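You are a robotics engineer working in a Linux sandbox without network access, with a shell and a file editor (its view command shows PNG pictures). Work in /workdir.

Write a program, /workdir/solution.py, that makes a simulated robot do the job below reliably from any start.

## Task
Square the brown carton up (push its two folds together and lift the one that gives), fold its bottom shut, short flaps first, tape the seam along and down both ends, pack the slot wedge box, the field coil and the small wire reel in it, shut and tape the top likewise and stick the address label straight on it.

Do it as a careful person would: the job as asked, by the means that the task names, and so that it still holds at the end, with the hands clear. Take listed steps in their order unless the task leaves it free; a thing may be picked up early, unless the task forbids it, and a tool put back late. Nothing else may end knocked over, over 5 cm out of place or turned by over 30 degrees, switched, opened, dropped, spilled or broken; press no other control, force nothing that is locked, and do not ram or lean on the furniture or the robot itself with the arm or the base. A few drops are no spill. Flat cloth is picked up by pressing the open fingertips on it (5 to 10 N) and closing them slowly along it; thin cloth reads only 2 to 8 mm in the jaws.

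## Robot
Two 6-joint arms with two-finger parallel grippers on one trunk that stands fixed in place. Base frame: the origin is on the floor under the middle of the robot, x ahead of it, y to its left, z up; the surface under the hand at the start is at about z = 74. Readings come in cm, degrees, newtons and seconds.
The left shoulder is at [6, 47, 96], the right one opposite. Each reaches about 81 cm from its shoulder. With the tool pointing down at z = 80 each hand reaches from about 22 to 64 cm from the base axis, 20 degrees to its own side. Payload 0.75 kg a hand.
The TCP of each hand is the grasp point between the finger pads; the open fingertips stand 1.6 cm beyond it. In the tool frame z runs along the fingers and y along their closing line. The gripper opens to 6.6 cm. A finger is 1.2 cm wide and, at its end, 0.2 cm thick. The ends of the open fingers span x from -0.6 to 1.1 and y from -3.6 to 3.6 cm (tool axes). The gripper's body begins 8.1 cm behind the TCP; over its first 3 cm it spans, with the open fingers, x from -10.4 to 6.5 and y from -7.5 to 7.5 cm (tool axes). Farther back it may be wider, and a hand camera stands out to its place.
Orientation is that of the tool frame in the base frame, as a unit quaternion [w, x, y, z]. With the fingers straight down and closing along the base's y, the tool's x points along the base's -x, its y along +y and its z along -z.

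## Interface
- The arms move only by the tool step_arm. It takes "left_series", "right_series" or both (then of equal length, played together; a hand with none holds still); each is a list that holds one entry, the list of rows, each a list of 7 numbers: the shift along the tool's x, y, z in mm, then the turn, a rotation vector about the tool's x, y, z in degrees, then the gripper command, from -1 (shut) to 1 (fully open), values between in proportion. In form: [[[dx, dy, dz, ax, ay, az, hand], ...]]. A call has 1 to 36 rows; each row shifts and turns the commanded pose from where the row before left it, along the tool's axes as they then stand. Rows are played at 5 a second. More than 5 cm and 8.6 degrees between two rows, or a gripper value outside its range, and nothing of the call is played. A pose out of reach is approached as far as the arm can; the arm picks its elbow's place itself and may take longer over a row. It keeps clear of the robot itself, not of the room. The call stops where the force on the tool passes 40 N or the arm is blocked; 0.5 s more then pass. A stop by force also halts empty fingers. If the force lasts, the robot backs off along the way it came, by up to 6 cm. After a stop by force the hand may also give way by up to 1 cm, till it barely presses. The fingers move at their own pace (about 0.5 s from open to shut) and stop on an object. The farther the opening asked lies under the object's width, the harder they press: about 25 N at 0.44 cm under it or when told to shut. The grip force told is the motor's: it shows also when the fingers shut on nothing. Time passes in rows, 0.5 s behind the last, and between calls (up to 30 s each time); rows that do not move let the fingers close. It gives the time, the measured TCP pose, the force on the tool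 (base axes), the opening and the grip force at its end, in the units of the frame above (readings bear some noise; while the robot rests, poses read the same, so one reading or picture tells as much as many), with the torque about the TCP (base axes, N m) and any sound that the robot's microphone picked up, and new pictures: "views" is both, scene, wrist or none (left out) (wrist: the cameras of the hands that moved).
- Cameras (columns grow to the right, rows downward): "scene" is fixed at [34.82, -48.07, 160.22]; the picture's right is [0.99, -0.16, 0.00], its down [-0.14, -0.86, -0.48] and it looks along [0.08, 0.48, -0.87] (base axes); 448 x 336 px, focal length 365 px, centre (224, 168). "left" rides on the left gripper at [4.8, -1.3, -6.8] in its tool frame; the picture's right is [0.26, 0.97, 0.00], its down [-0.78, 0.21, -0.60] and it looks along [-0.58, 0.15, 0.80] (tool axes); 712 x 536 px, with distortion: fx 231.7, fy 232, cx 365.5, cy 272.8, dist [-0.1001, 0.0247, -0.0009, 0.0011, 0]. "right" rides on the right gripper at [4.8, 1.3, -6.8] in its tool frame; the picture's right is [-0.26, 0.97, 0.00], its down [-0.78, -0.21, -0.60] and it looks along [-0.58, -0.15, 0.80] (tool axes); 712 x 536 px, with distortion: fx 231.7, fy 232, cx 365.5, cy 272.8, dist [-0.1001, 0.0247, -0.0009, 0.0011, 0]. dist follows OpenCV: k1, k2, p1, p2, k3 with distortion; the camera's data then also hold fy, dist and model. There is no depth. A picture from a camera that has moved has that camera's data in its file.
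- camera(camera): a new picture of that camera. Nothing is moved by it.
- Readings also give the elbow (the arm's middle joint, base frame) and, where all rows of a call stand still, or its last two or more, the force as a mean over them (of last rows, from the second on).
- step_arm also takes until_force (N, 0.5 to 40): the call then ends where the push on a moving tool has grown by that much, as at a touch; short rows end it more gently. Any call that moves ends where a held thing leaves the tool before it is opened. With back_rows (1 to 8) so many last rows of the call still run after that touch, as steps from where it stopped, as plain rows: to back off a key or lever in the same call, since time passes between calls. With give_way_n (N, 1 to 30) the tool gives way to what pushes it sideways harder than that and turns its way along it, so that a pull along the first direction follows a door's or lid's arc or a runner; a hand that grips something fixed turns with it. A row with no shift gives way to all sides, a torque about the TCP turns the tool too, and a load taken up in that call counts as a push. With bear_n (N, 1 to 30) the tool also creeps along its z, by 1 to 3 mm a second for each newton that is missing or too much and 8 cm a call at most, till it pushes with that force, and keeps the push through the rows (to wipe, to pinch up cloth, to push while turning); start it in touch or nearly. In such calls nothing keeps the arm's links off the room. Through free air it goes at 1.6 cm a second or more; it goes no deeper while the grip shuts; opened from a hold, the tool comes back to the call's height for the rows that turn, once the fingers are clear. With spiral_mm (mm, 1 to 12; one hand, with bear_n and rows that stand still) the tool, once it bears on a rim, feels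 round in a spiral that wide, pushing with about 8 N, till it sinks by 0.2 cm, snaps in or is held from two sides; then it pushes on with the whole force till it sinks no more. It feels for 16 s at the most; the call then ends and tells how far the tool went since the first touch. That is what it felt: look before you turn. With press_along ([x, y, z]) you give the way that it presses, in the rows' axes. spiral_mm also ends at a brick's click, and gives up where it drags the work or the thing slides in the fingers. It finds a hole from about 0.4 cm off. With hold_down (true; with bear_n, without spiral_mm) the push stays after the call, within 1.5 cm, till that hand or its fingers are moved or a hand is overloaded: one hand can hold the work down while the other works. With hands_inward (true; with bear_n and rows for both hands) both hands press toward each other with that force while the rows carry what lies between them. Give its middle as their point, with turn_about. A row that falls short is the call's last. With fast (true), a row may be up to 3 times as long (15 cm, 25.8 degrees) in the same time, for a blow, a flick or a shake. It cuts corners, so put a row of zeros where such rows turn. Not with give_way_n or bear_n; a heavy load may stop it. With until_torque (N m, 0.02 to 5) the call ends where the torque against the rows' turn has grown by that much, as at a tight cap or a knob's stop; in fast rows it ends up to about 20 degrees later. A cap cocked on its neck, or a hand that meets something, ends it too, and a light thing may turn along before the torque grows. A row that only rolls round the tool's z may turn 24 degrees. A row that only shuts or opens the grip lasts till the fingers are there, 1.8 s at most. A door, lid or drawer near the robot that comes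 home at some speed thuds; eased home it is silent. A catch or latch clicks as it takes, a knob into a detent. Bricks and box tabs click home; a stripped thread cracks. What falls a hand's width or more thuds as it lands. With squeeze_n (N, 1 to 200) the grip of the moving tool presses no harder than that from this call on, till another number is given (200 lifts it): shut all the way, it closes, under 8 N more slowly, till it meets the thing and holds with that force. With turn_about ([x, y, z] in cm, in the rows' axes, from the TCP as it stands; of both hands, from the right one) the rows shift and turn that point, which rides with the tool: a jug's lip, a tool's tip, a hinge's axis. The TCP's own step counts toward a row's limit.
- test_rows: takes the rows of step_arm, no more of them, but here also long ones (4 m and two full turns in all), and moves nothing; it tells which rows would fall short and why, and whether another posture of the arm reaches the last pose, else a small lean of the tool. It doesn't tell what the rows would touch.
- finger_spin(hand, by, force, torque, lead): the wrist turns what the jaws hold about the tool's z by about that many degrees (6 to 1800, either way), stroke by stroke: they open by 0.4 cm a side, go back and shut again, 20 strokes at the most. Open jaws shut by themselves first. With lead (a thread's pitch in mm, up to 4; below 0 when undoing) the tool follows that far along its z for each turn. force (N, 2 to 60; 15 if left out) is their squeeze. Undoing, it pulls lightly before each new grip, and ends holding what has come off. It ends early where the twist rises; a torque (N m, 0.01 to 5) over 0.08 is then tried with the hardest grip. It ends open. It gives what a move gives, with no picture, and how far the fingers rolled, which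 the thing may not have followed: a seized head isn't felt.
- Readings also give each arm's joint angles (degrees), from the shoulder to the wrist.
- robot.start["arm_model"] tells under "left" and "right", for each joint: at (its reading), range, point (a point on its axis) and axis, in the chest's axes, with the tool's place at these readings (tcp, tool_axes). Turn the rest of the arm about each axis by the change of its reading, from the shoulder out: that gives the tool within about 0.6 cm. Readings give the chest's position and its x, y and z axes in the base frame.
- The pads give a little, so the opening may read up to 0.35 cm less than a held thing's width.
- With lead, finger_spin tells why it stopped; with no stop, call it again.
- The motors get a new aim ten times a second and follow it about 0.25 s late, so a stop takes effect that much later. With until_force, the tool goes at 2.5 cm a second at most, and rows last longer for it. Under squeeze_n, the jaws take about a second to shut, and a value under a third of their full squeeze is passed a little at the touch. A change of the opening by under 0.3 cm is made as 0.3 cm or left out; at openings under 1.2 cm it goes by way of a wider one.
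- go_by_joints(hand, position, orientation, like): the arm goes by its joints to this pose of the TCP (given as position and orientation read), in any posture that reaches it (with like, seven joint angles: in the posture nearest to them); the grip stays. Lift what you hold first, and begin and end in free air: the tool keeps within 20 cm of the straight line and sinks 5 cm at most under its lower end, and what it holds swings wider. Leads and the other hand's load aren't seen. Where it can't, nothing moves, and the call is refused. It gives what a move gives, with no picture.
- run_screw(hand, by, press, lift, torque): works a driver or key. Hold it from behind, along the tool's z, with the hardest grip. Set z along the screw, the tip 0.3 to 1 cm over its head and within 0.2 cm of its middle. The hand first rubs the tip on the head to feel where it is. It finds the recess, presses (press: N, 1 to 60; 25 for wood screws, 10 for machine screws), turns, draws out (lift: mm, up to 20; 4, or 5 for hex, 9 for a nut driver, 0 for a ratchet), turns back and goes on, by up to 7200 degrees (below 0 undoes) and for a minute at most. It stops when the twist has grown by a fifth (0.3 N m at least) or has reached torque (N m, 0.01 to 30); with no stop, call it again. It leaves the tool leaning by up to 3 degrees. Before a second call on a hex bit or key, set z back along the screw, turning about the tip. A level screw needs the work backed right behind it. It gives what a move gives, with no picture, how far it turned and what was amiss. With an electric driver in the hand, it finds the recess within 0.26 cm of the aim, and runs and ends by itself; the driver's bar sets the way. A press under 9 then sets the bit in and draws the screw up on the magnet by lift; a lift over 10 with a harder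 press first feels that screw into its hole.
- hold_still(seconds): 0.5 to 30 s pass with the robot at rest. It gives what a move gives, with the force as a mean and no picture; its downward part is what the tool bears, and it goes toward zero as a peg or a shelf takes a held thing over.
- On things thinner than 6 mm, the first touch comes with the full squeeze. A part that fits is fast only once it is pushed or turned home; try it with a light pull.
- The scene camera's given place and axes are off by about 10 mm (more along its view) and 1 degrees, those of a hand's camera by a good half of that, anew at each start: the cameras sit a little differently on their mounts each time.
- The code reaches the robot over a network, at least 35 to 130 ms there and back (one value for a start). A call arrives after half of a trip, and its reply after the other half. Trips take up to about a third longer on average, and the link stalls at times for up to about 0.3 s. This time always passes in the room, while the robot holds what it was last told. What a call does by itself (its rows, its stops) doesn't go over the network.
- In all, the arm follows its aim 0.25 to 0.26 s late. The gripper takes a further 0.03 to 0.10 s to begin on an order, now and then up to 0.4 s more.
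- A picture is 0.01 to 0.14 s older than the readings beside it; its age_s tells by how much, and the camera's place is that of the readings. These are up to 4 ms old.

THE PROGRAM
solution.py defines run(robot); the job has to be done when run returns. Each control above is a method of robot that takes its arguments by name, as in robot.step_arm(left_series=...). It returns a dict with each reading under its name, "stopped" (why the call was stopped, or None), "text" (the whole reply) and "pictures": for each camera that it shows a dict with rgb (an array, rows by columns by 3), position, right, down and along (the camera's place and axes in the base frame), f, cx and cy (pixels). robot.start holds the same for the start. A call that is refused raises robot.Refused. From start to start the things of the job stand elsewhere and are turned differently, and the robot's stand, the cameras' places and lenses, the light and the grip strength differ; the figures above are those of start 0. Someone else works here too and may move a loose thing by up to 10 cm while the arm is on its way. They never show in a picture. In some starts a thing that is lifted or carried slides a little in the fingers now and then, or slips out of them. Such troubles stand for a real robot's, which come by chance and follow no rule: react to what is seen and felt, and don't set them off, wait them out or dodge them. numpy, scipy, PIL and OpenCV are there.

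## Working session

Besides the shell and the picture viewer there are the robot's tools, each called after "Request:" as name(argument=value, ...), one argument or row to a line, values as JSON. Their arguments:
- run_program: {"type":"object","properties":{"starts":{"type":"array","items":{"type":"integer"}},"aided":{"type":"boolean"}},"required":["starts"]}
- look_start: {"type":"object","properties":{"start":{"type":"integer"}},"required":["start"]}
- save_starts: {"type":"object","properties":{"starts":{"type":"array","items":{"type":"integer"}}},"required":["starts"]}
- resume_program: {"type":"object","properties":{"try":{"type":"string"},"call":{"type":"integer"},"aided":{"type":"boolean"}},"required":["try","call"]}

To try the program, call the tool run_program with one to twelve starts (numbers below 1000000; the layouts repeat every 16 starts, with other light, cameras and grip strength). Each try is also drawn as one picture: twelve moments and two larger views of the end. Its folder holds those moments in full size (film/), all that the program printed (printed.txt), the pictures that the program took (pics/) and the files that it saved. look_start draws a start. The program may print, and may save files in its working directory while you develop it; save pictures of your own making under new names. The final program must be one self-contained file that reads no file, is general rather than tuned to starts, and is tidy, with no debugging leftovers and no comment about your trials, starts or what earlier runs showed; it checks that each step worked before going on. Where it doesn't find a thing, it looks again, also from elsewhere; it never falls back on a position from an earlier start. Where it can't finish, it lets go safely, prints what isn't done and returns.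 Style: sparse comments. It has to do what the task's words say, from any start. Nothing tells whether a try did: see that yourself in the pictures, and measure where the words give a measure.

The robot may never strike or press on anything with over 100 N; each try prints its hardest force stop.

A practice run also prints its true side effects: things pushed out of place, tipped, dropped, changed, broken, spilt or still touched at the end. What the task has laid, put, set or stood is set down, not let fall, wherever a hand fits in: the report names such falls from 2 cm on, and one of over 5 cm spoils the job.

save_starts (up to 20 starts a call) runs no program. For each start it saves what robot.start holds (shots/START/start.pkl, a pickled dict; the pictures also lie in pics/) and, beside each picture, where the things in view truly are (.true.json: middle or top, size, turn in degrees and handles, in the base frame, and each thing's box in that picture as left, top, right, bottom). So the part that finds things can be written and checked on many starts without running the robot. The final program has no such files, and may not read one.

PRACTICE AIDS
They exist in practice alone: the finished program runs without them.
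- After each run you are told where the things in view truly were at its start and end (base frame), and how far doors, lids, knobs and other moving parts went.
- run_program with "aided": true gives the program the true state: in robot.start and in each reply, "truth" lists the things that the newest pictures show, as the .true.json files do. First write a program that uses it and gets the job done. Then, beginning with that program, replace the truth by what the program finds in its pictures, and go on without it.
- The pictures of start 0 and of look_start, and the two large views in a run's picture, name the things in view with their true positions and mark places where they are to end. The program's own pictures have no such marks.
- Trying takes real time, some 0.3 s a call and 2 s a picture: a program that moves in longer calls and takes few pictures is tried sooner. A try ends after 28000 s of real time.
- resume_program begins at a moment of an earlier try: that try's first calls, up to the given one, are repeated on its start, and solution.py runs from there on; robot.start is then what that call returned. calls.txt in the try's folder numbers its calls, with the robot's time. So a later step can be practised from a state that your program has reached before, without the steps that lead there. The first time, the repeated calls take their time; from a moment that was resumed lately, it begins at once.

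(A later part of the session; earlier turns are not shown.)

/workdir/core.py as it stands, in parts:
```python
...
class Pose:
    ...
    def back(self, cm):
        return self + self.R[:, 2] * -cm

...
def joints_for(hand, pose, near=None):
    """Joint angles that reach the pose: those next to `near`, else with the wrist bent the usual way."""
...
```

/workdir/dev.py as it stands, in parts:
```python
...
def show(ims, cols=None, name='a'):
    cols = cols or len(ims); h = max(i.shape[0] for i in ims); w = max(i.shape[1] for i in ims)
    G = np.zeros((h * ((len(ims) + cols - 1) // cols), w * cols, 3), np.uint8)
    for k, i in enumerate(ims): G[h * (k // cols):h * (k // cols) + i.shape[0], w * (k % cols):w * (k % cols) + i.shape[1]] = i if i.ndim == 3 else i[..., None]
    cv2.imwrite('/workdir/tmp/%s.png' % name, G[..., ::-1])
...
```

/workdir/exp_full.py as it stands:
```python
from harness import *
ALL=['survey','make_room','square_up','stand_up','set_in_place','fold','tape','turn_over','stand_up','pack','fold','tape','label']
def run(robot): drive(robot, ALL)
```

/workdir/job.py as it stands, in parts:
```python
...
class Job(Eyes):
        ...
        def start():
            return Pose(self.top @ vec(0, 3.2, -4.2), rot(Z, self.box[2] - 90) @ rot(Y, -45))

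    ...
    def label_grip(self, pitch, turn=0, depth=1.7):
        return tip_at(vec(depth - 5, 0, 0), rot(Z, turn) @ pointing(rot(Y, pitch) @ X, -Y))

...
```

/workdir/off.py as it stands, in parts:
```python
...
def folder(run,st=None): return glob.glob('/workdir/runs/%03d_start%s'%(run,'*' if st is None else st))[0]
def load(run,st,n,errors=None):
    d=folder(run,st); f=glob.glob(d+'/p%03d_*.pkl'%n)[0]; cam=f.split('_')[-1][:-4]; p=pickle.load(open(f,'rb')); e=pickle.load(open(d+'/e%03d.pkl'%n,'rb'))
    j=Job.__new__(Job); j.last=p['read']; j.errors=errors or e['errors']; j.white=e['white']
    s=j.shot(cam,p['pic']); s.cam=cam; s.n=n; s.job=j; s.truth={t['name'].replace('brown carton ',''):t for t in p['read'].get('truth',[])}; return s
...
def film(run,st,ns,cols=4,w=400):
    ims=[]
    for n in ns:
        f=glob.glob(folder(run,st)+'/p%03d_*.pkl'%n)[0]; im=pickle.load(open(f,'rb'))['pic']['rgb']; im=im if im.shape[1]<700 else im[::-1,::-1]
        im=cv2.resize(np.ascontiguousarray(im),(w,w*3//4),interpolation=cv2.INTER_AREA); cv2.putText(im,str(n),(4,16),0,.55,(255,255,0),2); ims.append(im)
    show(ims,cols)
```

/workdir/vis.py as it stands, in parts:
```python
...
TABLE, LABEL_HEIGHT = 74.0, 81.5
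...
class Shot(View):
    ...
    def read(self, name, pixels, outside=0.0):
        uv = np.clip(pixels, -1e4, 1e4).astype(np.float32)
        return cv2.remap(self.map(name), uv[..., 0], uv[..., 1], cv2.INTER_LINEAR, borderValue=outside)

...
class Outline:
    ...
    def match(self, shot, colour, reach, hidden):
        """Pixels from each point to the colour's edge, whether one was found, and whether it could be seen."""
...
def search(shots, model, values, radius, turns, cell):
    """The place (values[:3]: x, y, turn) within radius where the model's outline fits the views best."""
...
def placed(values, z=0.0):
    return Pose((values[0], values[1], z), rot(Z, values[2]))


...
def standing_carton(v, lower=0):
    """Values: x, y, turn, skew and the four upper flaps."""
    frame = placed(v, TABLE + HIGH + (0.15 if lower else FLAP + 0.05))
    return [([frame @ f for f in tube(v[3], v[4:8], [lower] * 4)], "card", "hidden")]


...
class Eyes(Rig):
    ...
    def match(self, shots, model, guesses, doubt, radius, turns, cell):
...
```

```bash
cd /workdir; cp exp_full.py exp.py; ls runs | tail -14 | tr '\n' ' '; for d in runs/086_start*; do echo "=== $d"; sed -n '/>> label/,$p' $d/log.txt | grep -E -A1 'VARIANT|~ pinch|~ pressed' | grep -v '^--' | sed 's/.*LABEL/LABEL/; s/ *~ pinch.*//' | grep -v '^$' | cut -c1-110; grep -E 'FIT box.*\[.* .* .* .* .* .*\] grade|LAG|FAILED|stopped' $d/log.txt | cut -c1-150; done; grep FIT runs/086_start41/log.txt | cut -c1-150 | head -12
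```

```text
082_start47 082_start48 082_start49 082_start50 082_start51 086_start40 086_start41 086_start42 086_start43 086_start45 086_start47 086_start48 086_start49 086_start50 === runs/086_start40
VARIANT h -0.3 order 1
#21 mv t=23.7 | R[40.4 -12.3 95.6] F[1 1 -5] w0.0
#32 mv t=38.0 | R[31.7 -35.2 82.5] F[-14 -5 15] w1.1
LABEL [-1.0 2.8 0.8] yaw 0 tilt 2 z [74.9, 77.1]
#49 mv t=66.3 | R[35.0 -6.5 76.0] F[-2 -5 3] w1.2
   FIT box [38, 39] [-0.2 0.1 -0.3 -0.7 -1.6 0.2] grade 0.93 [[42, 47], [47, 49]] surprise 0 
LAG slide 2.93 w 1.20
LAG yaw 2.90 w 1.32
LAG roll 1.96 w 1.99
LAG pitch -0.30 w 3.05
=== runs/086_start41
VARIANT h -0.3 order 1
#21 mv t=22.8 | R[41.4 -10.2 95.2] F[1 1 -6] w0.0
#32 mv t=37.1 | R[32.8 -31.0 83.8] F[-3 -1 10] w0.0 stopped in row 4 (right hand): the force on the tool passe
LABEL [-1.5 2.8 0.8] yaw 3 tilt 2 z [74.8, 77.1]
#47 mv t=64.1 | R[36.0 -4.5 77.1] F[-3 -9 6] w1.0
#32 mv t=37.1 | R[32.8 -31.0 83.8] F[-3 -1 10] w0.0 stopped in row 4 (right hand): the force on the tool passed its limit at 48 N (the readings are fr
   FIT box [38, 39] [-0.4 0.1 -0.1 -2.0 0.2 -1.0] grade 0.96 [[43, 46], [45, 46]] surprise 1 
LAG slide 3.15 w 0.97
LAG yaw 0.00 w 1.30
=== runs/086_start42
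VARIANT h 0.5 order 1
#21 mv t=22.0 | R[40.5 -12.9 95.3] F[2 2 -6] w0.0
#32 mv t=36.2 | R[32.2 -31.9 83.6] F[-15 -8 26] w0.0
LABEL [0.1 2.6 1.2] yaw 6 tilt 10 z [75.0, 77.7]
#48 mv t=63.7 | R[34.2 -4.7 77.3] F[1 2 2] w1.4
   FIT box [38, 39] [0.8 0.0 -0.3 0.5 9.6 -4.3] grade 0.83 [[42, 52], [44, 52]] surprise 0 
LAG slide -0.22 w 1.40
=== runs/086_start43
VARIANT h 0.5 order 1
#29 mv t=33.2 | R[41.4 -11.5 95.5] F[2 -0 -8] w0.0
#40 mv t=47.7 | R[33.2 -30.5 83.8] F[-9 -7 18] w0.0
LABEL [-1.9 2.4 0.8] yaw 1 tilt 2 z [74.9, 77.1]
#55 mv t=74.8 | R[35.8 -4.2 76.8] F[-2 -6 7] w1.2
   FIT box [46, 47] [-0.5 0.2 -0.1 -0.5 -1.0 -2.0] grade 0.93 [[41, 45], [45, 47]] surprise 0 
LAG slide 3.18 w 1.13
LAG yaw 0.00 w 1.31
=== runs/086_start45
VARIANT h -0.3 order 1
#21 mv t=23.4 | R[41.0 -10.6 95.5] F[0 1 -6] w0.0
#32 mv t=38.4 | R[28.7 -30.8 81.9] F[-12 -8 20] w0.9
LABEL [0.8 1.7 1.7] yaw 17 tilt 29 z [75.0, 78.8]
#49 mv t=68.4 | R[33.0 -4.1 77.3] F[0 -3 1] w1.4
   FIT box [38, 39] [1.3 -0.2 -0.6 -1.6 8.0 -9.2] grade 0.75 [[11, 24], [47, 53]] surprise 0 
LAG slide -0.02 w 1.43
=== runs/086_start47
VARIANT h 0.5 order 1
#21 mv t=23.7 | R[41.0 -13.0 95.2] F[2 2 -6] w0.0
#31 mv t=37.7 | R[33.1 -27.5 83.8] F[-9 -8 23] w0.0
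LABEL [-0.7 2.5 1.0] yaw 5 tilt 2 z [75.0, 77.4]
#50 mv t=68.8 | R[34.6 -4.6 77.1] F[-2 -8 3] w1.4
   FIT box [37, 38] [0.4 0.2 -0.4 1.1 3.4 -4.7] grade 0.85 [[40, 48], [46, 53]] surprise 0 
LAG slide -0.12 w 1.40
=== runs/086_start48
VARIANT h 0.5 order 0
#21 mv t=22.5 | R[41.2 -13.6 95.1] F[-0 -1 -7] w0.0
#32 mv t=37.1 | R[30.5 -32.4 83.6] F[-14 -8 25] w0.0
LABEL [-0.3 2.9 1.0] yaw 16 tilt 7 z [75.0, 77.6]
#48 mv t=64.5 | R[33.8 -4.5 77.4] F[-2 -6 3] w1.4
   FIT box [38, 39] [0.6 -0.1 -0.2 0.1 7.1 -10.3] grade 0.85 [[0, 0], [44, 52]] surprise 0 
LAG slide -0.18 w 1.42
=== runs/086_start49
VARIANT h -0.3 order 1
#21 mv t=22.6 | R[40.6 -11.4 95.8] F[1 1 -6] w0.0
#32 mv t=36.6 | R[32.1 -31.2 82.2] F[-14 -8 22] w1.2
LABEL [-1.5 2.9 0.8] yaw 2 tilt 2 z [74.9, 77.1]
#47 mv t=62.9 | R[35.1 -6.3 75.9] F[-2 -5 1] w1.0
   FIT box [38, 39] [-0.1 0.2 -0.3 -1.4 -0.2 -0.5] grade 0.93 [[48, 48], [42, 49]] surprise 0 
LAG slide 3.10 w 0.88
LAG yaw 3.22 w 1.38
LAG roll 2.20 w 1.96
LAG pitch -0.02 w 2.98
=== runs/086_start50
VARIANT h -0.3 order 0
#21 mv t=23.1 | R[41.1 -12.1 95.4] F[2 1 -5] w0.0
#31 mv t=36.4 | R[30.9 -38.9 88.0] F[0 2 2] w0.0
FAILED label the right hand cannot reach [ 32. -38.  88.] 
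   FIT flat_carton [2, 3, 4] [46.3 0.1 98.1] grade 0.99 [[397, 399], [294, 297], [308, 311]] surprise 5 TRUE brown car [45.4 7.6] -81
   FIT flat_carton [6, 7, 8] [46.3 0.2 98.1] grade 0.99 [[259, 265], [250, 252], [223, 224]] surprise 3 TRUE brown car [45.4 7.6] -81
   FIT board [3, 7] [45.9 32.9 -9.6] grade 0.96 [[87, 88], [114, 122]] surprise 9 TRUE packing b [46.2 33.3] -99
   FIT feeder [4, 8] [35.0 -31.4 35.0] grade 0.70 [[180, 264], [108, 150]] surprise 3 TRUE address l [35.3 -31.1] -56
   FIT lying_gun [4, 8] [54.1 -37.7 89.6] grade 0.84 [[170, 208], [356, 416]] surprise 3 TRUE blue tape [54.6 -37.6] 90
   FIT box [3, 7] [41.5 34.0 -99.5] grade 1.00 [[70, 70], [76, 76]] surprise 1 TRUE slot wedg [41.5 34.0] -99
   FIT box [3, 7] [50.9 37.1 -100.2] grade 0.86 [[0, 6], [38, 38]] surprise 0 TRUE field coi [51.1 37.4] -99
   FIT box [3, 7] [49.4 27.6 -99.1] grade 0.98 [[48, 50], [50, 50]] surprise 0 TRUE small wir [49.6 27.7] -99
   FIT flat_carton [10, 11, 12] [46.3 0.2 98.1] grade 0.98 [[300, 308], [138, 140], [148, 149]] surprise 3 TRUE brown car [45.4 7.6] -81
   FIT flat_carton [18, 19, 20] [42.9 2.4 90.4] grade 0.99 [[303, 306], [137, 138], [146, 147]] surprise 2 TRUE brown car [42.9 9.8] -89
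   FIT feeder [23, 24] [35.4 -31.4 34.8] grade 0.62 [[226, 378], [176, 274]] surprise 6 TRUE address l [35.3 -31.1] -56
   FIT feeder [26, 27] [35.2 -31.2 34.5] grade 0.78 [[326, 330], [146, 278]] surprise 2 TRUE address l [35.3 -31.1] -56
```

```bash
cd /workdir; for s in 40 42 45 41; do grep -E -B1 '~ (pinch|shut)' runs/086_start$s/log.txt | cut -c1-75; done; python3 - <<EOF
from off import *
import re
ims=[]
for s in (40,42,45,41):
    t=open(folder(86,s)+'/log.txt').read()
    for k in ('pinch','shut'):
        n=int(re.search('~ %s #(\d+)'%k,t).group(1)); im=pickle.load(open(folder(86,s)+'/p%03d_right.pkl'%n,'rb'))['pic']['rgb']
        im=np.ascontiguousarray(im[130:430,180:580]); cv2.putText(im,'%d %s'%(s,k),(4,16),0,.55,(255,255,0),2); ims.append(im)
show(ims,4)
EOF
```

```text
#30 mv t=36.5 | R[31.4 -35.6 82.0] F[-6 -4 3] w3.6
   ~ pinch #31 baw=178 | carton [42.8 8.3 74.2] yaw -90 tilt 0 lag [-0.1 0.
#32 mv t=38.0 | R[31.7 -35.2 82.5] F[-14 -5 15] w1.1
   ~ shut #33 baw=178 | carton [42.8 8.3 74.2] yaw -90 tilt 0 pe gun [56.9 
#30 mv t=34.6 | R[31.8 -32.3 82.8] F[-5 -4 4] w4.3
   ~ pinch #31 baw=178 | carton [42.5 7.5 74.2] yaw -90 tilt 0 lag [-0.2 -0
#32 mv t=36.2 | R[32.2 -31.9 83.6] F[-15 -8 26] w0.0
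   ~ shut #33 baw=178 | carton [42.5 7.5 74.2] yaw -90 tilt 0 pe gun [57.3 
#30 mv t=36.8 | R[28.2 -31.4 81.2] F[-5 -4 2] w3.6
   ~ pinch #31 baw=178 | carton [42.5 8.3 74.2] yaw -87 tilt 0 pe gun [54.7
#32 mv t=38.4 | R[28.7 -30.8 81.9] F[-12 -8 20] w0.9
   ~ shut #33 baw=178 | carton [42.5 8.3 74.2] yaw -87 tilt 0 pe gun [54.7 
#30 mv t=35.4 | R[32.0 -32.1 82.3] F[-5 -3 5] w3.6
   ~ pinch #31 baw=178 | carton [42.9 9.8 74.2] yaw -89 tilt 0 pe gun [54.6
#32 mv t=37.1 | R[32.8 -31.0 83.8] F[-3 -1 10] w0.0 stopped in row 4 (right
   ~ shut #33 baw=178 | carton [42.9 9.8 74.2] yaw -89 tilt 0 pe gun [54.6 <stdin>:7: SyntaxWarning: invalid escape sequence '\d'
```

View /workdir/tmp/a.png

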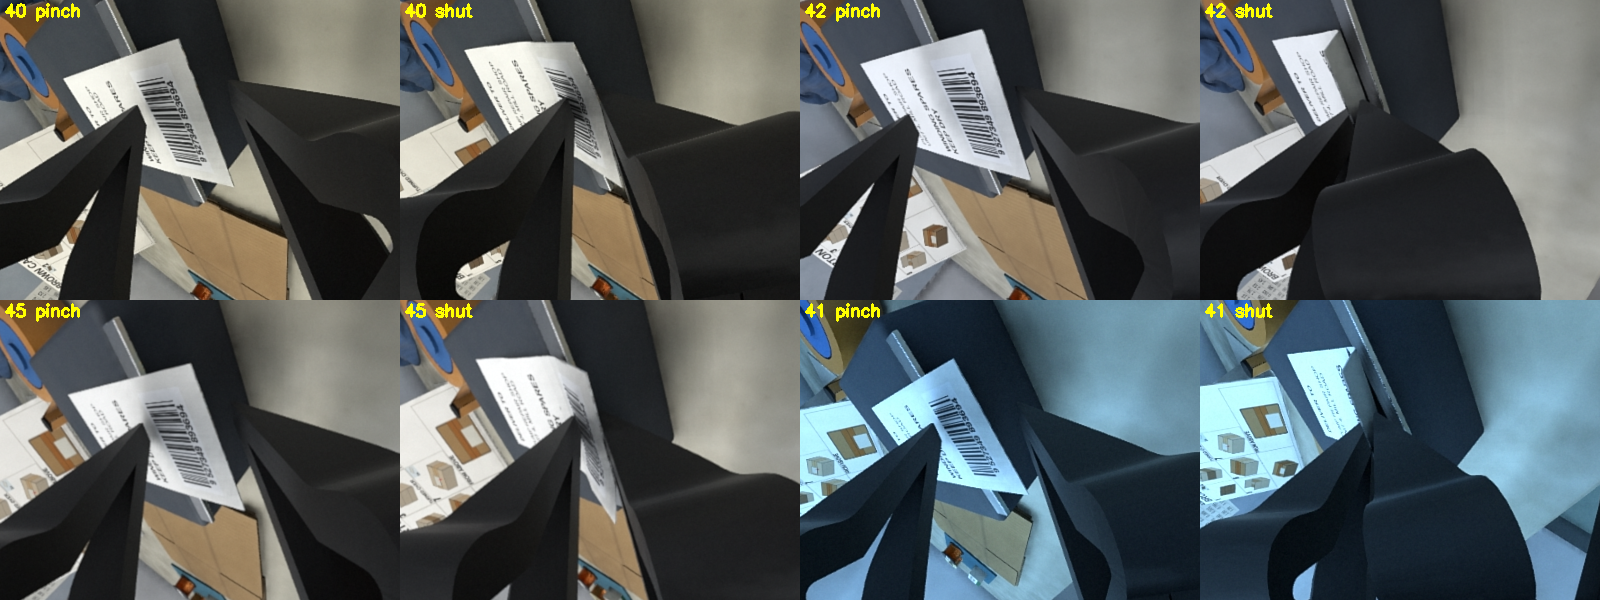

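```bash
cd /workdir
cat > tmp/lay.py <<'EOF'
import sys,glob,json; sys.path.insert(0,'/workdir')
from job import *
np.set_printoptions(precision=0,suppress=True,linewidth=200)
L={}
for d in glob.glob('/workdir/shots/*'):
    n=int(d.split('/')[-1])
    T={t['name']:t for c in ('scene','left','right') for t in json.load(open(d+f'/pics/000_{c}.true.json'))['things']}
    L.setdefault(n%16,{}).update(T)
EOF
python3 - <<'EOF'
exec(open('tmp/lay.py').read())
j=Job.__new__(Job)
for k in sorted(L):
    t=L[k]['address label']; f=vec(*t['centre'][:2],t['yaw']+90)
    turn=np.clip(-5-.4*f[2],-18,0)
    g=placed(f,LABEL_HEIGHT)@j.label_grip(51,turn)
    print(k,np.round(f,1).tolist(),*[joints_for('right',p) for p in (g.back(3)+8*Z,g.back(3),g,g+14*Z)])
EOF
grep -n -B3 -A3 'FAILED' runs/086_start50/log.txt | cut -c1-200
```

```text
0 [34.2, -33.2, 10.0] [ 54. -28. 151. -49.  42.  -3.] [ 54.  -9. 159. -83.  31.  38.] [  49.    0.  157. -101.   29.   53.] [ 49. -30. 145. -42.  45. -16.]
1 [36.6, -31.2, -11.0] [ 58. -13. 139. -50.  50.  12.] [ 58.   2. 145. -68.  40.  37.] [ 54.   8. 144. -77.  36.  44.] [ 54. -16. 134. -46.  53.   1.]
2 [36.4, -35.7, 34.0] [ 23. -34. 155. -13.  20. -72.] [  23.  -13.  163. -152.   10.   68.] [  22.   -2.  161. -167.   18.   82.] [ 22. -34. 147.  -9.  28. -77.]
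3 [33.7, -32.3, -10.0] [ 63. -18. 144. -49.  53.  15.] [ 63.  -2. 150. -67.  41.  40.] [ 58.   5. 150. -77.  37.  48.] [ 58. -21. 139. -45.  56.   3.]
4 [33.4, -30.9, -10.0] [ 66. -15. 142. -49.  55.  17.] [ 66.  -0. 148. -65.  43.  40.] [ 61.   6. 148. -74.  38.  47.] [ 61. -19. 137. -45.  58.   6.]
5 [36.5, -31.8, -12.0] [ 58. -13. 140. -50.  50.  12.] [ 58.   1. 146. -68.  40.  37.] [ 54.   8. 145. -77.  36.  45.] [ 54. -16. 135. -46.  54.   1.]
6 [34.7, -29.9, -24.0] [ 65.  -5. 131. -45.  62.  24.] [ 65.   8. 136. -55.  51.  41.] [ 61.  12. 137. -61.  46.  45.] [ 61.  -9. 127. -44.  65.  15.]
7 [36.4, -30.2, 13.0] [ 53. -20. 146. -51.  39.  -3.] [ 53.  -4. 153. -83.  29.  36.] [ 49.   4. 151. -98.  27.  49.] [ 49. -22. 140. -43.  42. -16.]
8 [35.4, -33.2, 8.0] [ 52. -25. 150. -50.  41.  -3.] [ 52.  -7. 157. -83.  30.  37.] [  48.    1.  155. -100.   28.   52.] [ 48. -27. 143. -42.  44. -16.]
9 [35.3, -31.1, 34.0] [ 41. -30. 153. -38.  26. -35.] [  41.  -11.  161. -112.   17.   42.] [  38.   -0.  158. -136.   20.   65.] [ 38. -31. 145. -27.  31. -48.]
10 [35.6, -31.9, 1.0] [ 57. -20. 146. -51.  45.   5.] [ 57.  -3. 152. -76.  35.  37.] [ 52.   4. 151. -89.  32.  48.] [ 52. -22. 140. -45.  48.  -7.]
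11 [37.2, -32.2, -11.0] [ 56. -14. 140. -51.  49.  10.] [ 56.   1. 146. -70.  38.  36.] [ 51.   8. 145. -80.  35.  44.] [ 51. -17. 135. -46.  52.  -1.]
12 [34.7, -29.2, 0.0] [ 63. -15. 142. -50.  49.  11.] [ 63.  -0. 148. -70.  38.  37.] [ 58.   6. 147. -81.  35.  46.] [ 58. -18. 136. -45.  52.  -1.]
13 [34.0, -30.5, 13.0] [ 59. -24. 149. -50.  43.   0.] [ 59.  -6. 156. -80.  32.  37.] [ 54.   2. 154. -96.  30.  51.] [ 54. -26. 142. -43.  46. -13.]
14 [36.8, -32.1, -19.0] [ 58.  -9. 136. -49.  55.  17.] [ 58.   4. 142. -62.  44.  38.] [ 54.  10. 141. -70.  40.  44.] [ 54. -13. 131. -45.  58.   7.]
15 [36.8, -28.8, -12.0] [ 61.  -8. 135. -50.  52.  14.] [ 61.   5. 140. -64.  42.  36.] [ 57.  11. 140. -72.  38.  42.] [ 57. -11. 130. -46.  55.   4.]
32-   ~ pinch #30 baw=178 | carton [43.1 8.0 74.2] yaw -90 tilt 0 lag [-0.1 0.2 -0.5] [0.0 0.0 0.0] 
33-#31 mv t=36.4 | R[30.9 -38.9 88.0] F[0 2 2] w0.0
34-   ~ shut #32 baw=178 | carton [43.1 8.0 74.2] yaw -90 tilt 0 lag [-0.1 0.2 -0.5] [0.0 0.0 0.1] 
35:FAILED label the right hand cannot reach [ 32. -38.  88.] 
```

```bash
cd /workdir; sed -n '/>> label/,$p' runs/086_start50/log.txt | cut -c1-330; grep -l 'leant\|blocked' runs/086*/log.txt; grep -h 'leant\|blocked' runs/08[126]*/log.txt | cut -c1-200 | head -20
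```

```text
>> label
VARIANT h -0.3 order 0
#21 mv t=23.1 | R[41.1 -12.1 95.4] F[2 1 -5] w0.0
#22 mv t=26.1 | R[27.8 -28.8 94.6] F[6 7 -1] w0.0
   FIT feeder [23, 24] [36.3 -36.5 33.8] grade 0.93 [[303, 322], [249, 274]] surprise 1 TRUE address l [36.4 -35.7] -56
#25 mv t=32.0 | R[31.0 -38.7 93.2] F[6 4 0] w3.6
   FIT feeder [26, 27] [36.2 -36.4 33.4] grade 0.88 [[320, 324], [206, 274]] surprise 3 TRUE address l [36.4 -35.7] -56
#28 mv t=33.8 | R[30.9 -38.9 88.4] F[1 0 1] w3.6 right hand out of reach, approached as far as the arm can: row 3 (row 3: the arm can't take that pose from this posture; short by 1.7 cm and 1.0 degre
#29 mv t=34.7 | R[30.9 -38.9 88.1] F[1 2 2] w3.6 right hand out of reach, approached as far as the arm can: row 1 (row 1: the arm can't take that pose from this posture; short by 0.6 cm and 0.0 degre
   ~ pinch #30 baw=178 | carton [43.1 8.0 74.2] yaw -90 tilt 0 lag [-0.1 0.2 -0.5] [0.0 0.0 0.0] 
#31 mv t=36.4 | R[30.9 -38.9 88.0] F[0 2 2] w0.0
   ~ shut #32 baw=178 | carton [43.1 8.0 74.2] yaw -90 tilt 0 lag [-0.1 0.2 -0.5] [0.0 0.0 0.1] 
FAILED label the right hand cannot reach [ 32. -38.  88.] 
#366 mv t=532.9 | R[28.1 -16.2 92.6] F[-9 -12 12] w1.3 the left wrist leant on something, up to 12 N stopped in row 8 (right hand): the force on the tool passed its limit at 40 N (the readings are fro
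```

```bash
cd /workdir; python3 - <<'EOF'
exec(open('tmp/lay.py').read())
j=Job.__new__(Job)
for k in (2,9,0):
    t=L[k]['address label']; f=vec(*t['centre'][:2],t['yaw']+90); print(k,f)
    for pitch in (45,51,58,65):
        row=[]
        for turn in (15,0,-10,-18,-26,-34):
            g=placed(f,LABEL_HEIGHT)@j.label_grip(pitch,turn,2.6)-.3*Z
            Q=np.array([joints_for('right',p) for p in (g.back(3)+4*Z,g.back(3)+2*Z,g.back(3),g,g.back(1)+3*Z,g+6*Z)])
            row.append('%3d: q5 %2.0f q4 %4.0f..%4.0f q2 %3.0f q3 %3.0f'%(turn,Q[:,4].min(),Q[:,3].min(),Q[:,3].max(),Q[:,1].min(),Q[:,2].max()))
        print(pitch,' | '.join(row))
EOF
grep -h -o '"range": *\[[^]]*\]' -r shots/100/*.json 2>/dev/null | head; python3 -c "
import pickle; s=pickle.load(open('/workdir/shots/100/start.pkl','rb')); print([(j['range']) for j in s['arm_model']['right']['joints']] if 'joints' in s['arm_model']['right'] else s['arm_model']['right'])"
```

```text
2 [ 36. -36.  34.]
45  15: q5 35 q4   78.. 109 q2 -13 q3 158 |   0: q5 20 q4   96.. 142 q2 -20 q3 164 | -10: q5  9 q4  130.. 169 q2 -22 q3 166 | -18: q5  9 q4 -169..-132 q2 -22 q3 166 | -26: q5 17 q4 -148..-100 q2 -20 q3 165 | -34: q5 26 q4 -128.. -88 q2 -17 q3 162
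51  15: q5 29 q4   64..  99 q2 -15 q3 155 |   0: q5 16 q4   67.. 133 q2 -21 q3 160 | -10: q5  6 q4   46.. 165 q2 -23 q3 162 | -18: q5  5 q4 -166.. -45 q2 -23 q3 162 | -26: q5 14 q4 -139.. -66 q2 -21 q3 161 | -34: q5 22 q4 -118.. -67 q2 -18 q3 159
58  15: q5 22 q4   46..  79 q2 -16 q3 152 |   0: q5 12 q4   36.. 102 q2 -20 q3 155 | -10: q5  5 q4   14.. 142 q2 -21 q3 156 | -18: q5  5 q4 -144.. -13 q2 -21 q3 156 | -26: q5 10 q4 -107.. -32 q2 -20 q3 155 | -34: q5 16 q4  -91.. -42 q2 -18 q3 154
65  15: q5 21 q4   30..  51 q2 -14 q3 147 |   0: q5 12 q4   19..  44 q2 -17 q3 150 | -10: q5  8 q4    6..  19 q2 -18 q3 150 | -18: q5  8 q4  -18..  -6 q2 -18 q3 150 | -26: q5 11 q4  -41.. -16 q2 -17 q3 150 | -34: q5 15 q4  -49.. -24 q2 -16 q3 149
9 [ 35. -31.  34.]
45  15: q5 26 q4   88.. 127 q2 -16 q3 161 |   0: q5 11 q4  126.. 165 q2 -20 q3 165 | -10: q5 10 q4 -167..-131 q2 -20 q3 165 | -18: q5 18 q4 -146..-101 q2 -18 q3 163 | -26: q5 26 q4 -127.. -88 q2 -15 q3 160 | -34: q5 34 q4 -110.. -79 q2 -11 q3 157
51  15: q5 22 q4   68.. 116 q2 -17 q3 157 |   0: q5  7 q4   55.. 160 q2 -21 q3 160 | -10: q5  6 q4 -163.. -52 q2 -21 q3 160 | -18: q5 14 q4 -137.. -67 q2 -19 q3 159 | -26: q5 22 q4 -116.. -68 q2 -16 q3 157 | -34: q5 28 q4 -100.. -65 q2 -13 q3 154
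58  15: q5 16 q4   43..  89 q2 -17 q3 152 |   0: q5  6 q4   17.. 131 q2 -19 q3 155 | -10: q5  5 q4 -136.. -15 q2 -19 q3 155 | -18: q5 11 q4 -103.. -34 q2 -18 q3 154 | -26: q5 16 q4  -88.. -43 q2 -16 q3 152 | -34: q5 22 q4  -78.. -46 q2 -14 q3 150
65  15: q5 16 q4   24..  48 q2 -15 q3 147 |   0: q5  8 q4    8..  23 q2 -16 q3 149 | -10: q5  8 q4  -20..  -7 q2 -16 q3 149 | -18: q5 11 q4  -40.. -17 q2 -15 q3 148 | -26: q5 16 q4  -48.. -24 q2 -14 q3 147 | -34: q5 21 q4  -50.. -29 q2 -12 q3 145
0 [ 34. -33.  10.]
45  15: q5  7 q4 -172..-134 q2 -25 q3 168 |   0: q5 24 q4 -133.. -88 q2 -20 q3 165 | -10: q5 34 q4 -111.. -78 q2 -15 q3 160 | -18: q5 40 q4  -97.. -71 q2 -11 q3 156 | -26: q5 43 q4  -85.. -65 q2  -7 q3 151 | -34: q5 47 q4  -75.. -59 q2  -3 q3 146
51  15: q5  4 q4 -169.. -35 q2 -25 q3 164 |   0: q5 20 q4 -123.. -66 q2 -21 q3 161 | -10: q5 29 q4 -101.. -64 q2 -17 q3 157 | -18: q5 33 q4  -88.. -61 q2 -13 q3 154 | -26: q5 37 q4  -78.. -57 q2  -9 q3 150 | -34: q5 41 q4  -69.. -53 q2  -6 q3 145
58  15: q5  4 q4 -153.. -10 q2 -23 q3 158 |   0: q5 15 q4  -96.. -40 q2 -21 q3 156 | -10: q5 22 q4  -81.. -46 q2 -17 q3 153 | -18: q5 27 q4  -72.. -46 q2 -14 q3 150 | -26: q5 32 q4  -65.. -45 q2 -11 q3 147 | -34: q5 36 q4  -59.. -44 q2  -8 q3 144
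65  15: q5  7 q4  -15..  -4 q2 -20 q3 152 |   0: q5 14 q4  -49.. -23 q2 -18 q3 151 | -10: q5 20 q4  -52.. -29 q2 -16 q3 149 | -18: q5 25 q4  -51.. -32 q2 -14 q3 147 | -26: q5 29 q4  -49.. -33 q2 -12 q3 144 | -34: q5 33 q4  -46.. -33 q2  -9 q3 142
{'at': [54.65, 29.01, 0.0, 60.71, 0.04, 91.33, 54.36], 'range': [[-175.0, 175.0], [-104.0, 70.0], [0.0, 0.0], [2.0, 178.0], [-175.0, 175.0], [-105.0, 126.0], [-175.0, 175.0]], 'point': [[6.0, -47.0, -4.81], [6.0, -47.0, 0.0], [6.0, -47.0, 0.0], [17.43, -30.88, 23.35], [29.0, -14.57, 23.44], [34.79, -6.42, 23.49], [34.67, -6.57, 13.02]], 'axis': [[0.0, 0.0, 1.0], [-0.8156, 0.5786, 0.0], [0.0, 0.0, 0.0], [-0.8156, 0.5786, 0.0], [0.5786, 0.8156, 0.0049], [-0.8156, 0.5786, 0.0007], [-0.0112, -0.0146, -0.9998]], 'slides': [False, False, False, False, False, False, False], 'tcp': [34.57, -6.71, 3.52], 'tool_axes': [[-0.9999, -0.0042, 0.0104], [-0.0043, 0.9999, -0.0145], [-0.0104, -0.0146, -0.9998]]}
```

```bash
cd /workdir; cat > tmp/marg.py <<'EOF'
from off import *
import re
from multiprocessing import Pool
def work(st):
    out=[]; lower=0; phase=None; lines=open(folder(82,st)+'/log.txt').read().split('\n'); last=None
    def scores(l,cands):
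        m=re.match(r'\s+FIT box \[([\d, ]+)\] \[([^\]]+)\]',l); ns=eval(m.group(1)+','); v=vec(*map(float,m.group(2).split()))
        S=[load(82,st,n) for n in ns]
        return [search(S,lambda v:standing_carton(v,lower),np.r_[v[:3],0,c(v)],3,(-6,0,6),1.0)[0] for c in cands]
    for l in lines:
        if l.startswith('>> turn_over'): lower=90
        isfit=bool(re.match(r'\s+FIT box \[[\d, ]+\] \[(\S+ ){7}\S+\]',l))
        if l.startswith('   ~ in ') and last:
            s=scores(last,[lambda v:(0,v[5],0,v[7]),lambda v:(90,v[5],0,v[7]),lambda v:(0,v[5],90,v[7])]); out.append((st,lower,'shortsUP',s[0]-vec(*s[1:])))
        if l.startswith('   ~ creased'): phase='short'
        if l.startswith('   ~ long'): phase='long'
        if isfit:
            last=l
            if phase=='short':
                s=scores(l,[lambda v,a=a,b=b:(a,v[5],b,v[7]) for a,b in((90,90),(0,0),(0,90),(90,0))]+[lambda v:(90,46,90,v[7]),lambda v:(90,v[5],90,46)]); out.append((st,lower,'shortsDOWN',vec(*s[1:4])-s[0])); out.append((st,lower,'longsUP',s[0]-vec(*s[4:])))
            if phase=='long':
                s=scores(l,[lambda v,a=a,b=b:(90,a,90,b) for a,b in((46,46),(0,0),(0,46),(46,0))]); out.append((st,lower,'longsDOWN',vec(*s[1:])-s[0]))
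            phase=None
    return out
R=sum(Pool(4).map(work,[40,42,43,44,45,46,47,48,49,50,51]),[])
for k in ('shortsUP','shortsDOWN','longsUP','longsDOWN'): print(k,' '.join('%d%s:%s'%(r[0],'t' if r[1] else 'b',f1(r[3])) for r in R if r[2]==k))
EOF
PYTHONPATH=/workdir timeout 500 python3 tmp/marg.py; sed -n '/>> pack/,$p' runs/082_start45/log.txt | grep -v '^   FIT box \[[0-9, ]*\] \[\(\S* \)\{7\}' | cut -c1-150 | sed -n 10,42p
```

```text
#207 mv t=309.6 | L[42.2 3.8 90.1] F[4 -6 5] w6.6 | R[30.5 -13.8 90.9] F[6 8 3] w6.6
   ~ spread #208 batf=-38.4 frtf=-41.3 | carton [40.1 1.3 79.2] yaw -31 tilt 90 lag [0.2 0.5 -0.4] [0.1 -0.3 -0.6] 
#209 mv t=311.4 | L[40.4 1.2 99.1] F[-16 15 -4] w6.5 | R[32.2 -10.6 99.6] F[0 -0 -7] w6.6
#213 mv t=315.2 | R[47.9 -31.1 104.7] F[-13 0 -3] w6.6
#214 mv t=320.6 | L[41.9 30.4 87.7] F[12 -2 -3] w6.5
#217 mv t=322.3 | L[41.6 30.9 81.3] F[2 -0 5] w6.5
#218 mv t=323.9 | L[41.8 31.0 77.4] F[0 -0 3] w6.6
#219 mv t=325.9 | L[41.5 30.9 77.3] F[2 -1 2] w2.9
#220 mv t=327.4 | L[41.5 30.9 77.3] F[-1 1 2] w6.6
#221 mv t=328.8 | L[41.7 30.6 87.4] F[-0 0 -7] w6.6
#222 mv t=331.8 | L[41.7 30.7 87.7] F[-2 -1 -6] w6.6
#225 mv t=335.3 | L[43.4 26.7 87.6] F[-8 4 2] w6.6
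#228 mv t=337.2 | L[43.2 26.4 97.3] F[2 -2 -7] w6.6
#229 mv t=340.4 | L[34.6 33.1 97.1] F[8 -2 2] w6.6
#232 mv t=344.2 | L[39.8 37.0 96.7] F[-8 -1 -2] w6.6
#235 mv t=348.2 | L[43.5 26.7 87.6] F[-8 4 1] w6.6
#236 mv t=349.5 | L[43.2 26.7 81.5] F[2 -1 4] w6.6
#237 mv t=350.4 | L[43.9 26.8 81.5] F[-8 3 2] w6.6
#238 mv t=351.3 | L[43.4 26.8 81.4] F[11 -3 -6] w6.6
#239 mv t=352.7 | L[43.4 26.8 77.5] F[2 -1 5] w6.6
#240 mv t=354.4 | L[43.4 26.8 77.5] F[-6 1 5] w2.9
#241 mv t=355.8 | L[43.5 26.8 77.5] F[-0 -1 3] w6.6
#242 mv t=357.4 | L[43.6 26.9 87.6] F[0 -1 -7] w6.6
#243 mv t=360.5 | L[43.5 26.5 87.6] F[10 -4 -3] w6.6
#246 mv t=362.4 | L[43.3 26.5 97.0] F[2 -1 -7] w6.6
#247 mv t=365.4 | L[34.5 33.0 97.1] F[8 -3 2] w6.6
#250 mv t=369.2 | L[39.9 37.1 96.7] F[-9 -0 -3] w6.6
#253 mv t=373.1 | L[43.6 27.0 87.5] F[-8 3 3] w6.6
#254 mv t=374.3 | L[43.8 27.0 81.3] F[3 -0 5] w6.6
#255 mv t=375.2 | L[43.9 27.1 81.4] F[1 -0 -6] w6.6
#256 mv t=376.6 | L[44.0 27.0 77.7] F[1 -0 4] w6.6
#257 mv t=378.1 | L[44.1 27.0 77.6] F[-1 -2 3] w2.9
#258 mv t=379.5 | L[44.1 27.1 77.6] F[2 -1 2] w6.5Traceback (most recent call last):
  File "/workdir/tmp/marg.py", line 1, in <module>
    from off import *
  File "/workdir/off.py", line 2, in <module>
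    from harness import *
  File "/workdir/harness.py", line 2, in <module>
    from dev import *
  File "/workdir/dev.py", line 5, in <module>
    from core import *
  File "/workdir/core.py", line 3, in <module>
    import cv2
ModuleNotFoundError: No module named 'cv2'
```

```bash
cd /workdir; timeout 500 python3 - < tmp/marg.py; grep -n 'slot wedg' runs/082_start45/log.txt | cut -c1-150 | head -5; python3 - <<'EOF'
from off import *
for n in (3,7,215,216,223,224,233,234):
    try:
        s=load(82,45,n); t=s.truth.get('slot wedge box'); print(n,s.cam,t and (t['centre'],t['yaw'],t['tilt']))
    except Exception as e: print(n,e)
film(82,45,[216,224,234],cols=3,w=520)
EOF
```

```text
shortsUP 40b:[17.7 -2.5] 40t:[9.7 -1.2] 42b:[5.6 26.6] 42t:[-1.1 7.8] 43b:[11.4 8.2] 43b:[1.4 -9.9] 43t:[9.1 3.5] 43t:[7.6 -14.4] 43t:[8.1 -14.3] 44b:[9.4 18.1] 44t:[0.7 11.7] 44t:[0.4 -21.2] 45b:[7.0 7.0] 46b:[11.1 13.0] 46t:[-1.2 -7.5] 47b:[2.0 1.3] 47t:[8.1 -0.4] 48b:[13.9 14.2] 48t:[3.7 6.4] 49b:[8.8 25.7] 49t:[3.7 13.0] 49t:[-4.8 -21.5] 50b:[8.9 11.3] 51b:[9.5 11.6]
shortsDOWN 40b:[-29.7 -11.5 -18.2] 40t:[-33.6 -13.0 -20.5] 42b:[-71.0 -27.0 -44.0] 42t:[-40.6 -3.9 -36.7] 43b:[-28.2 0.0 -28.2] 43b:[-28.4 -2.4 -26.0] 43t:[-29.5 6.4 -35.9] 43t:[-30.3 6.2 -36.5] 43t:[-27.3 5.2 -32.6] 44b:[-61.9 -21.5 -40.4] 44t:[-43.7 -4.5 -39.2] 44t:[-47.0 -6.9 -40.1] 45b:[-29.0 -5.9 -23.1] 46b:[-55.6 -24.6 -31.0] 46t:[-38.3 -13.1 -25.2] 47b:[-32.4 -13.6 -18.8] 47t:[-34.7 -8.5 -26.2] 48b:[-41.9 -13.4 -28.5] 48t:[-46.5 -5.8 -40.6] 49b:[-86.0 -43.6 -42.4] 49t:[-32.1 0.3 -32.4] 49t:[-43.3 -14.0 -29.4] 50b:[-41.2 -6.2 -35.1] 51b:[-44.9 -9.6 -35.3]
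longsUP 40b:[4.0 33.1] 40t:[11.0 31.7] 42b:[29.9 30.2] 42t:[23.9 36.5] 43b:[16.9 34.0] 43b:[18.4 36.4] 43t:[12.2 30.0] 43t:[13.3 28.3] 43t:[15.4 30.6] 44b:[31.7 23.4] 44t:[32.0 33.8] 44t:[34.6 32.1] 45b:[21.6 27.3] 46b:[7.8 37.3] 46t:[-7.8 31.2] 47b:[3.0 29.9] 47t:[8.8 27.7] 48b:[23.1 35.8] 48t:[34.5 38.1] 49b:[15.9 44.5] 49t:[28.4 31.3] 49t:[-0.2 9.0] 50b:[34.9 33.5] 51b:[30.1 30.4]
longsDOWN 40b:[-41.8 -7.8 -33.6] 40t:[-35.6 -4.4 -31.4] 42b:[-61.0 -29.6 -31.6] 42t:[-45.0 -35.1 -10.1] 43b:[-44.4 -2.7 -41.9] 44b:[-60.6 -24.7 -36.0] 44t:[-39.1 -25.3 -14.0] 45b:[-36.0 -8.1 -27.9] 46b:[-60.4 -13.9 -46.5] 46t:[-60.5 -11.5 -49.0] 47b:[-44.3 -3.8 -40.7] 47t:[-48.3 -9.5 -38.9] 48b:[-43.9 -22.7 -21.4] 48t:[-46.6 -33.6 -13.2] 49b:[-73.2 -28.4 -44.7] 49t:[-37.3 1.2 -38.5] 49t:[-36.9 4.6 -41.5] 50b:[-57.6 -29.9 -27.9] 51b:[-46.3 -18.6 -27.9]
9:   FIT box [3, 7] [41.4 30.9 -72.4] grade 0.99 [[72, 72], [70, 72]] surprise 0 TRUE slot wedg [41.1 31.1] -72
198:   FIT box [215, 216] [41.2 31.0 -72.2] grade 0.99 [[41, 42], [64, 64]] surprise 1 TRUE slot wedg [41.1 31.1] -72
205:   FIT box [223, 224] [43.2 27.1 -71.3] grade 0.66 [[37, 59], [51, 75]] surprise 3 TRUE slot wedg [42.3 27.5] -71
207:   FIT box [226, 227] [43.2 26.9 -73.7] grade 0.51 [[26, 52], [39, 76]] surprise 1 TRUE slot wedg [42.3 27.5] -71
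210:   FIT box [230, 231] [43.3 27.1 -71.3] grade 0.53 [[0, 4], [42, 76]] surprise 0 TRUE slot wedg [42.3 27.5] -71
3 left ([41.1, 31.1, 76.1], -72.0, 0)
7 left ([41.1, 31.1, 76.1], -72.0, 0)
215 scene ([41.1, 31.1, 76.1], -72.0, 0)
216 left ([41.1, 31.1, 76.1], -72.0, 0)
223 scene ([42.3, 27.5, 76.7], -71.0, 90)
224 left ([42.3, 27.5, 76.7], -71.0, 90)
233 scene ([42.3, 27.5, 76.7], -71.0, 90)
234 left ([42.3, 27.5, 76.7], -71.0, 90)
```

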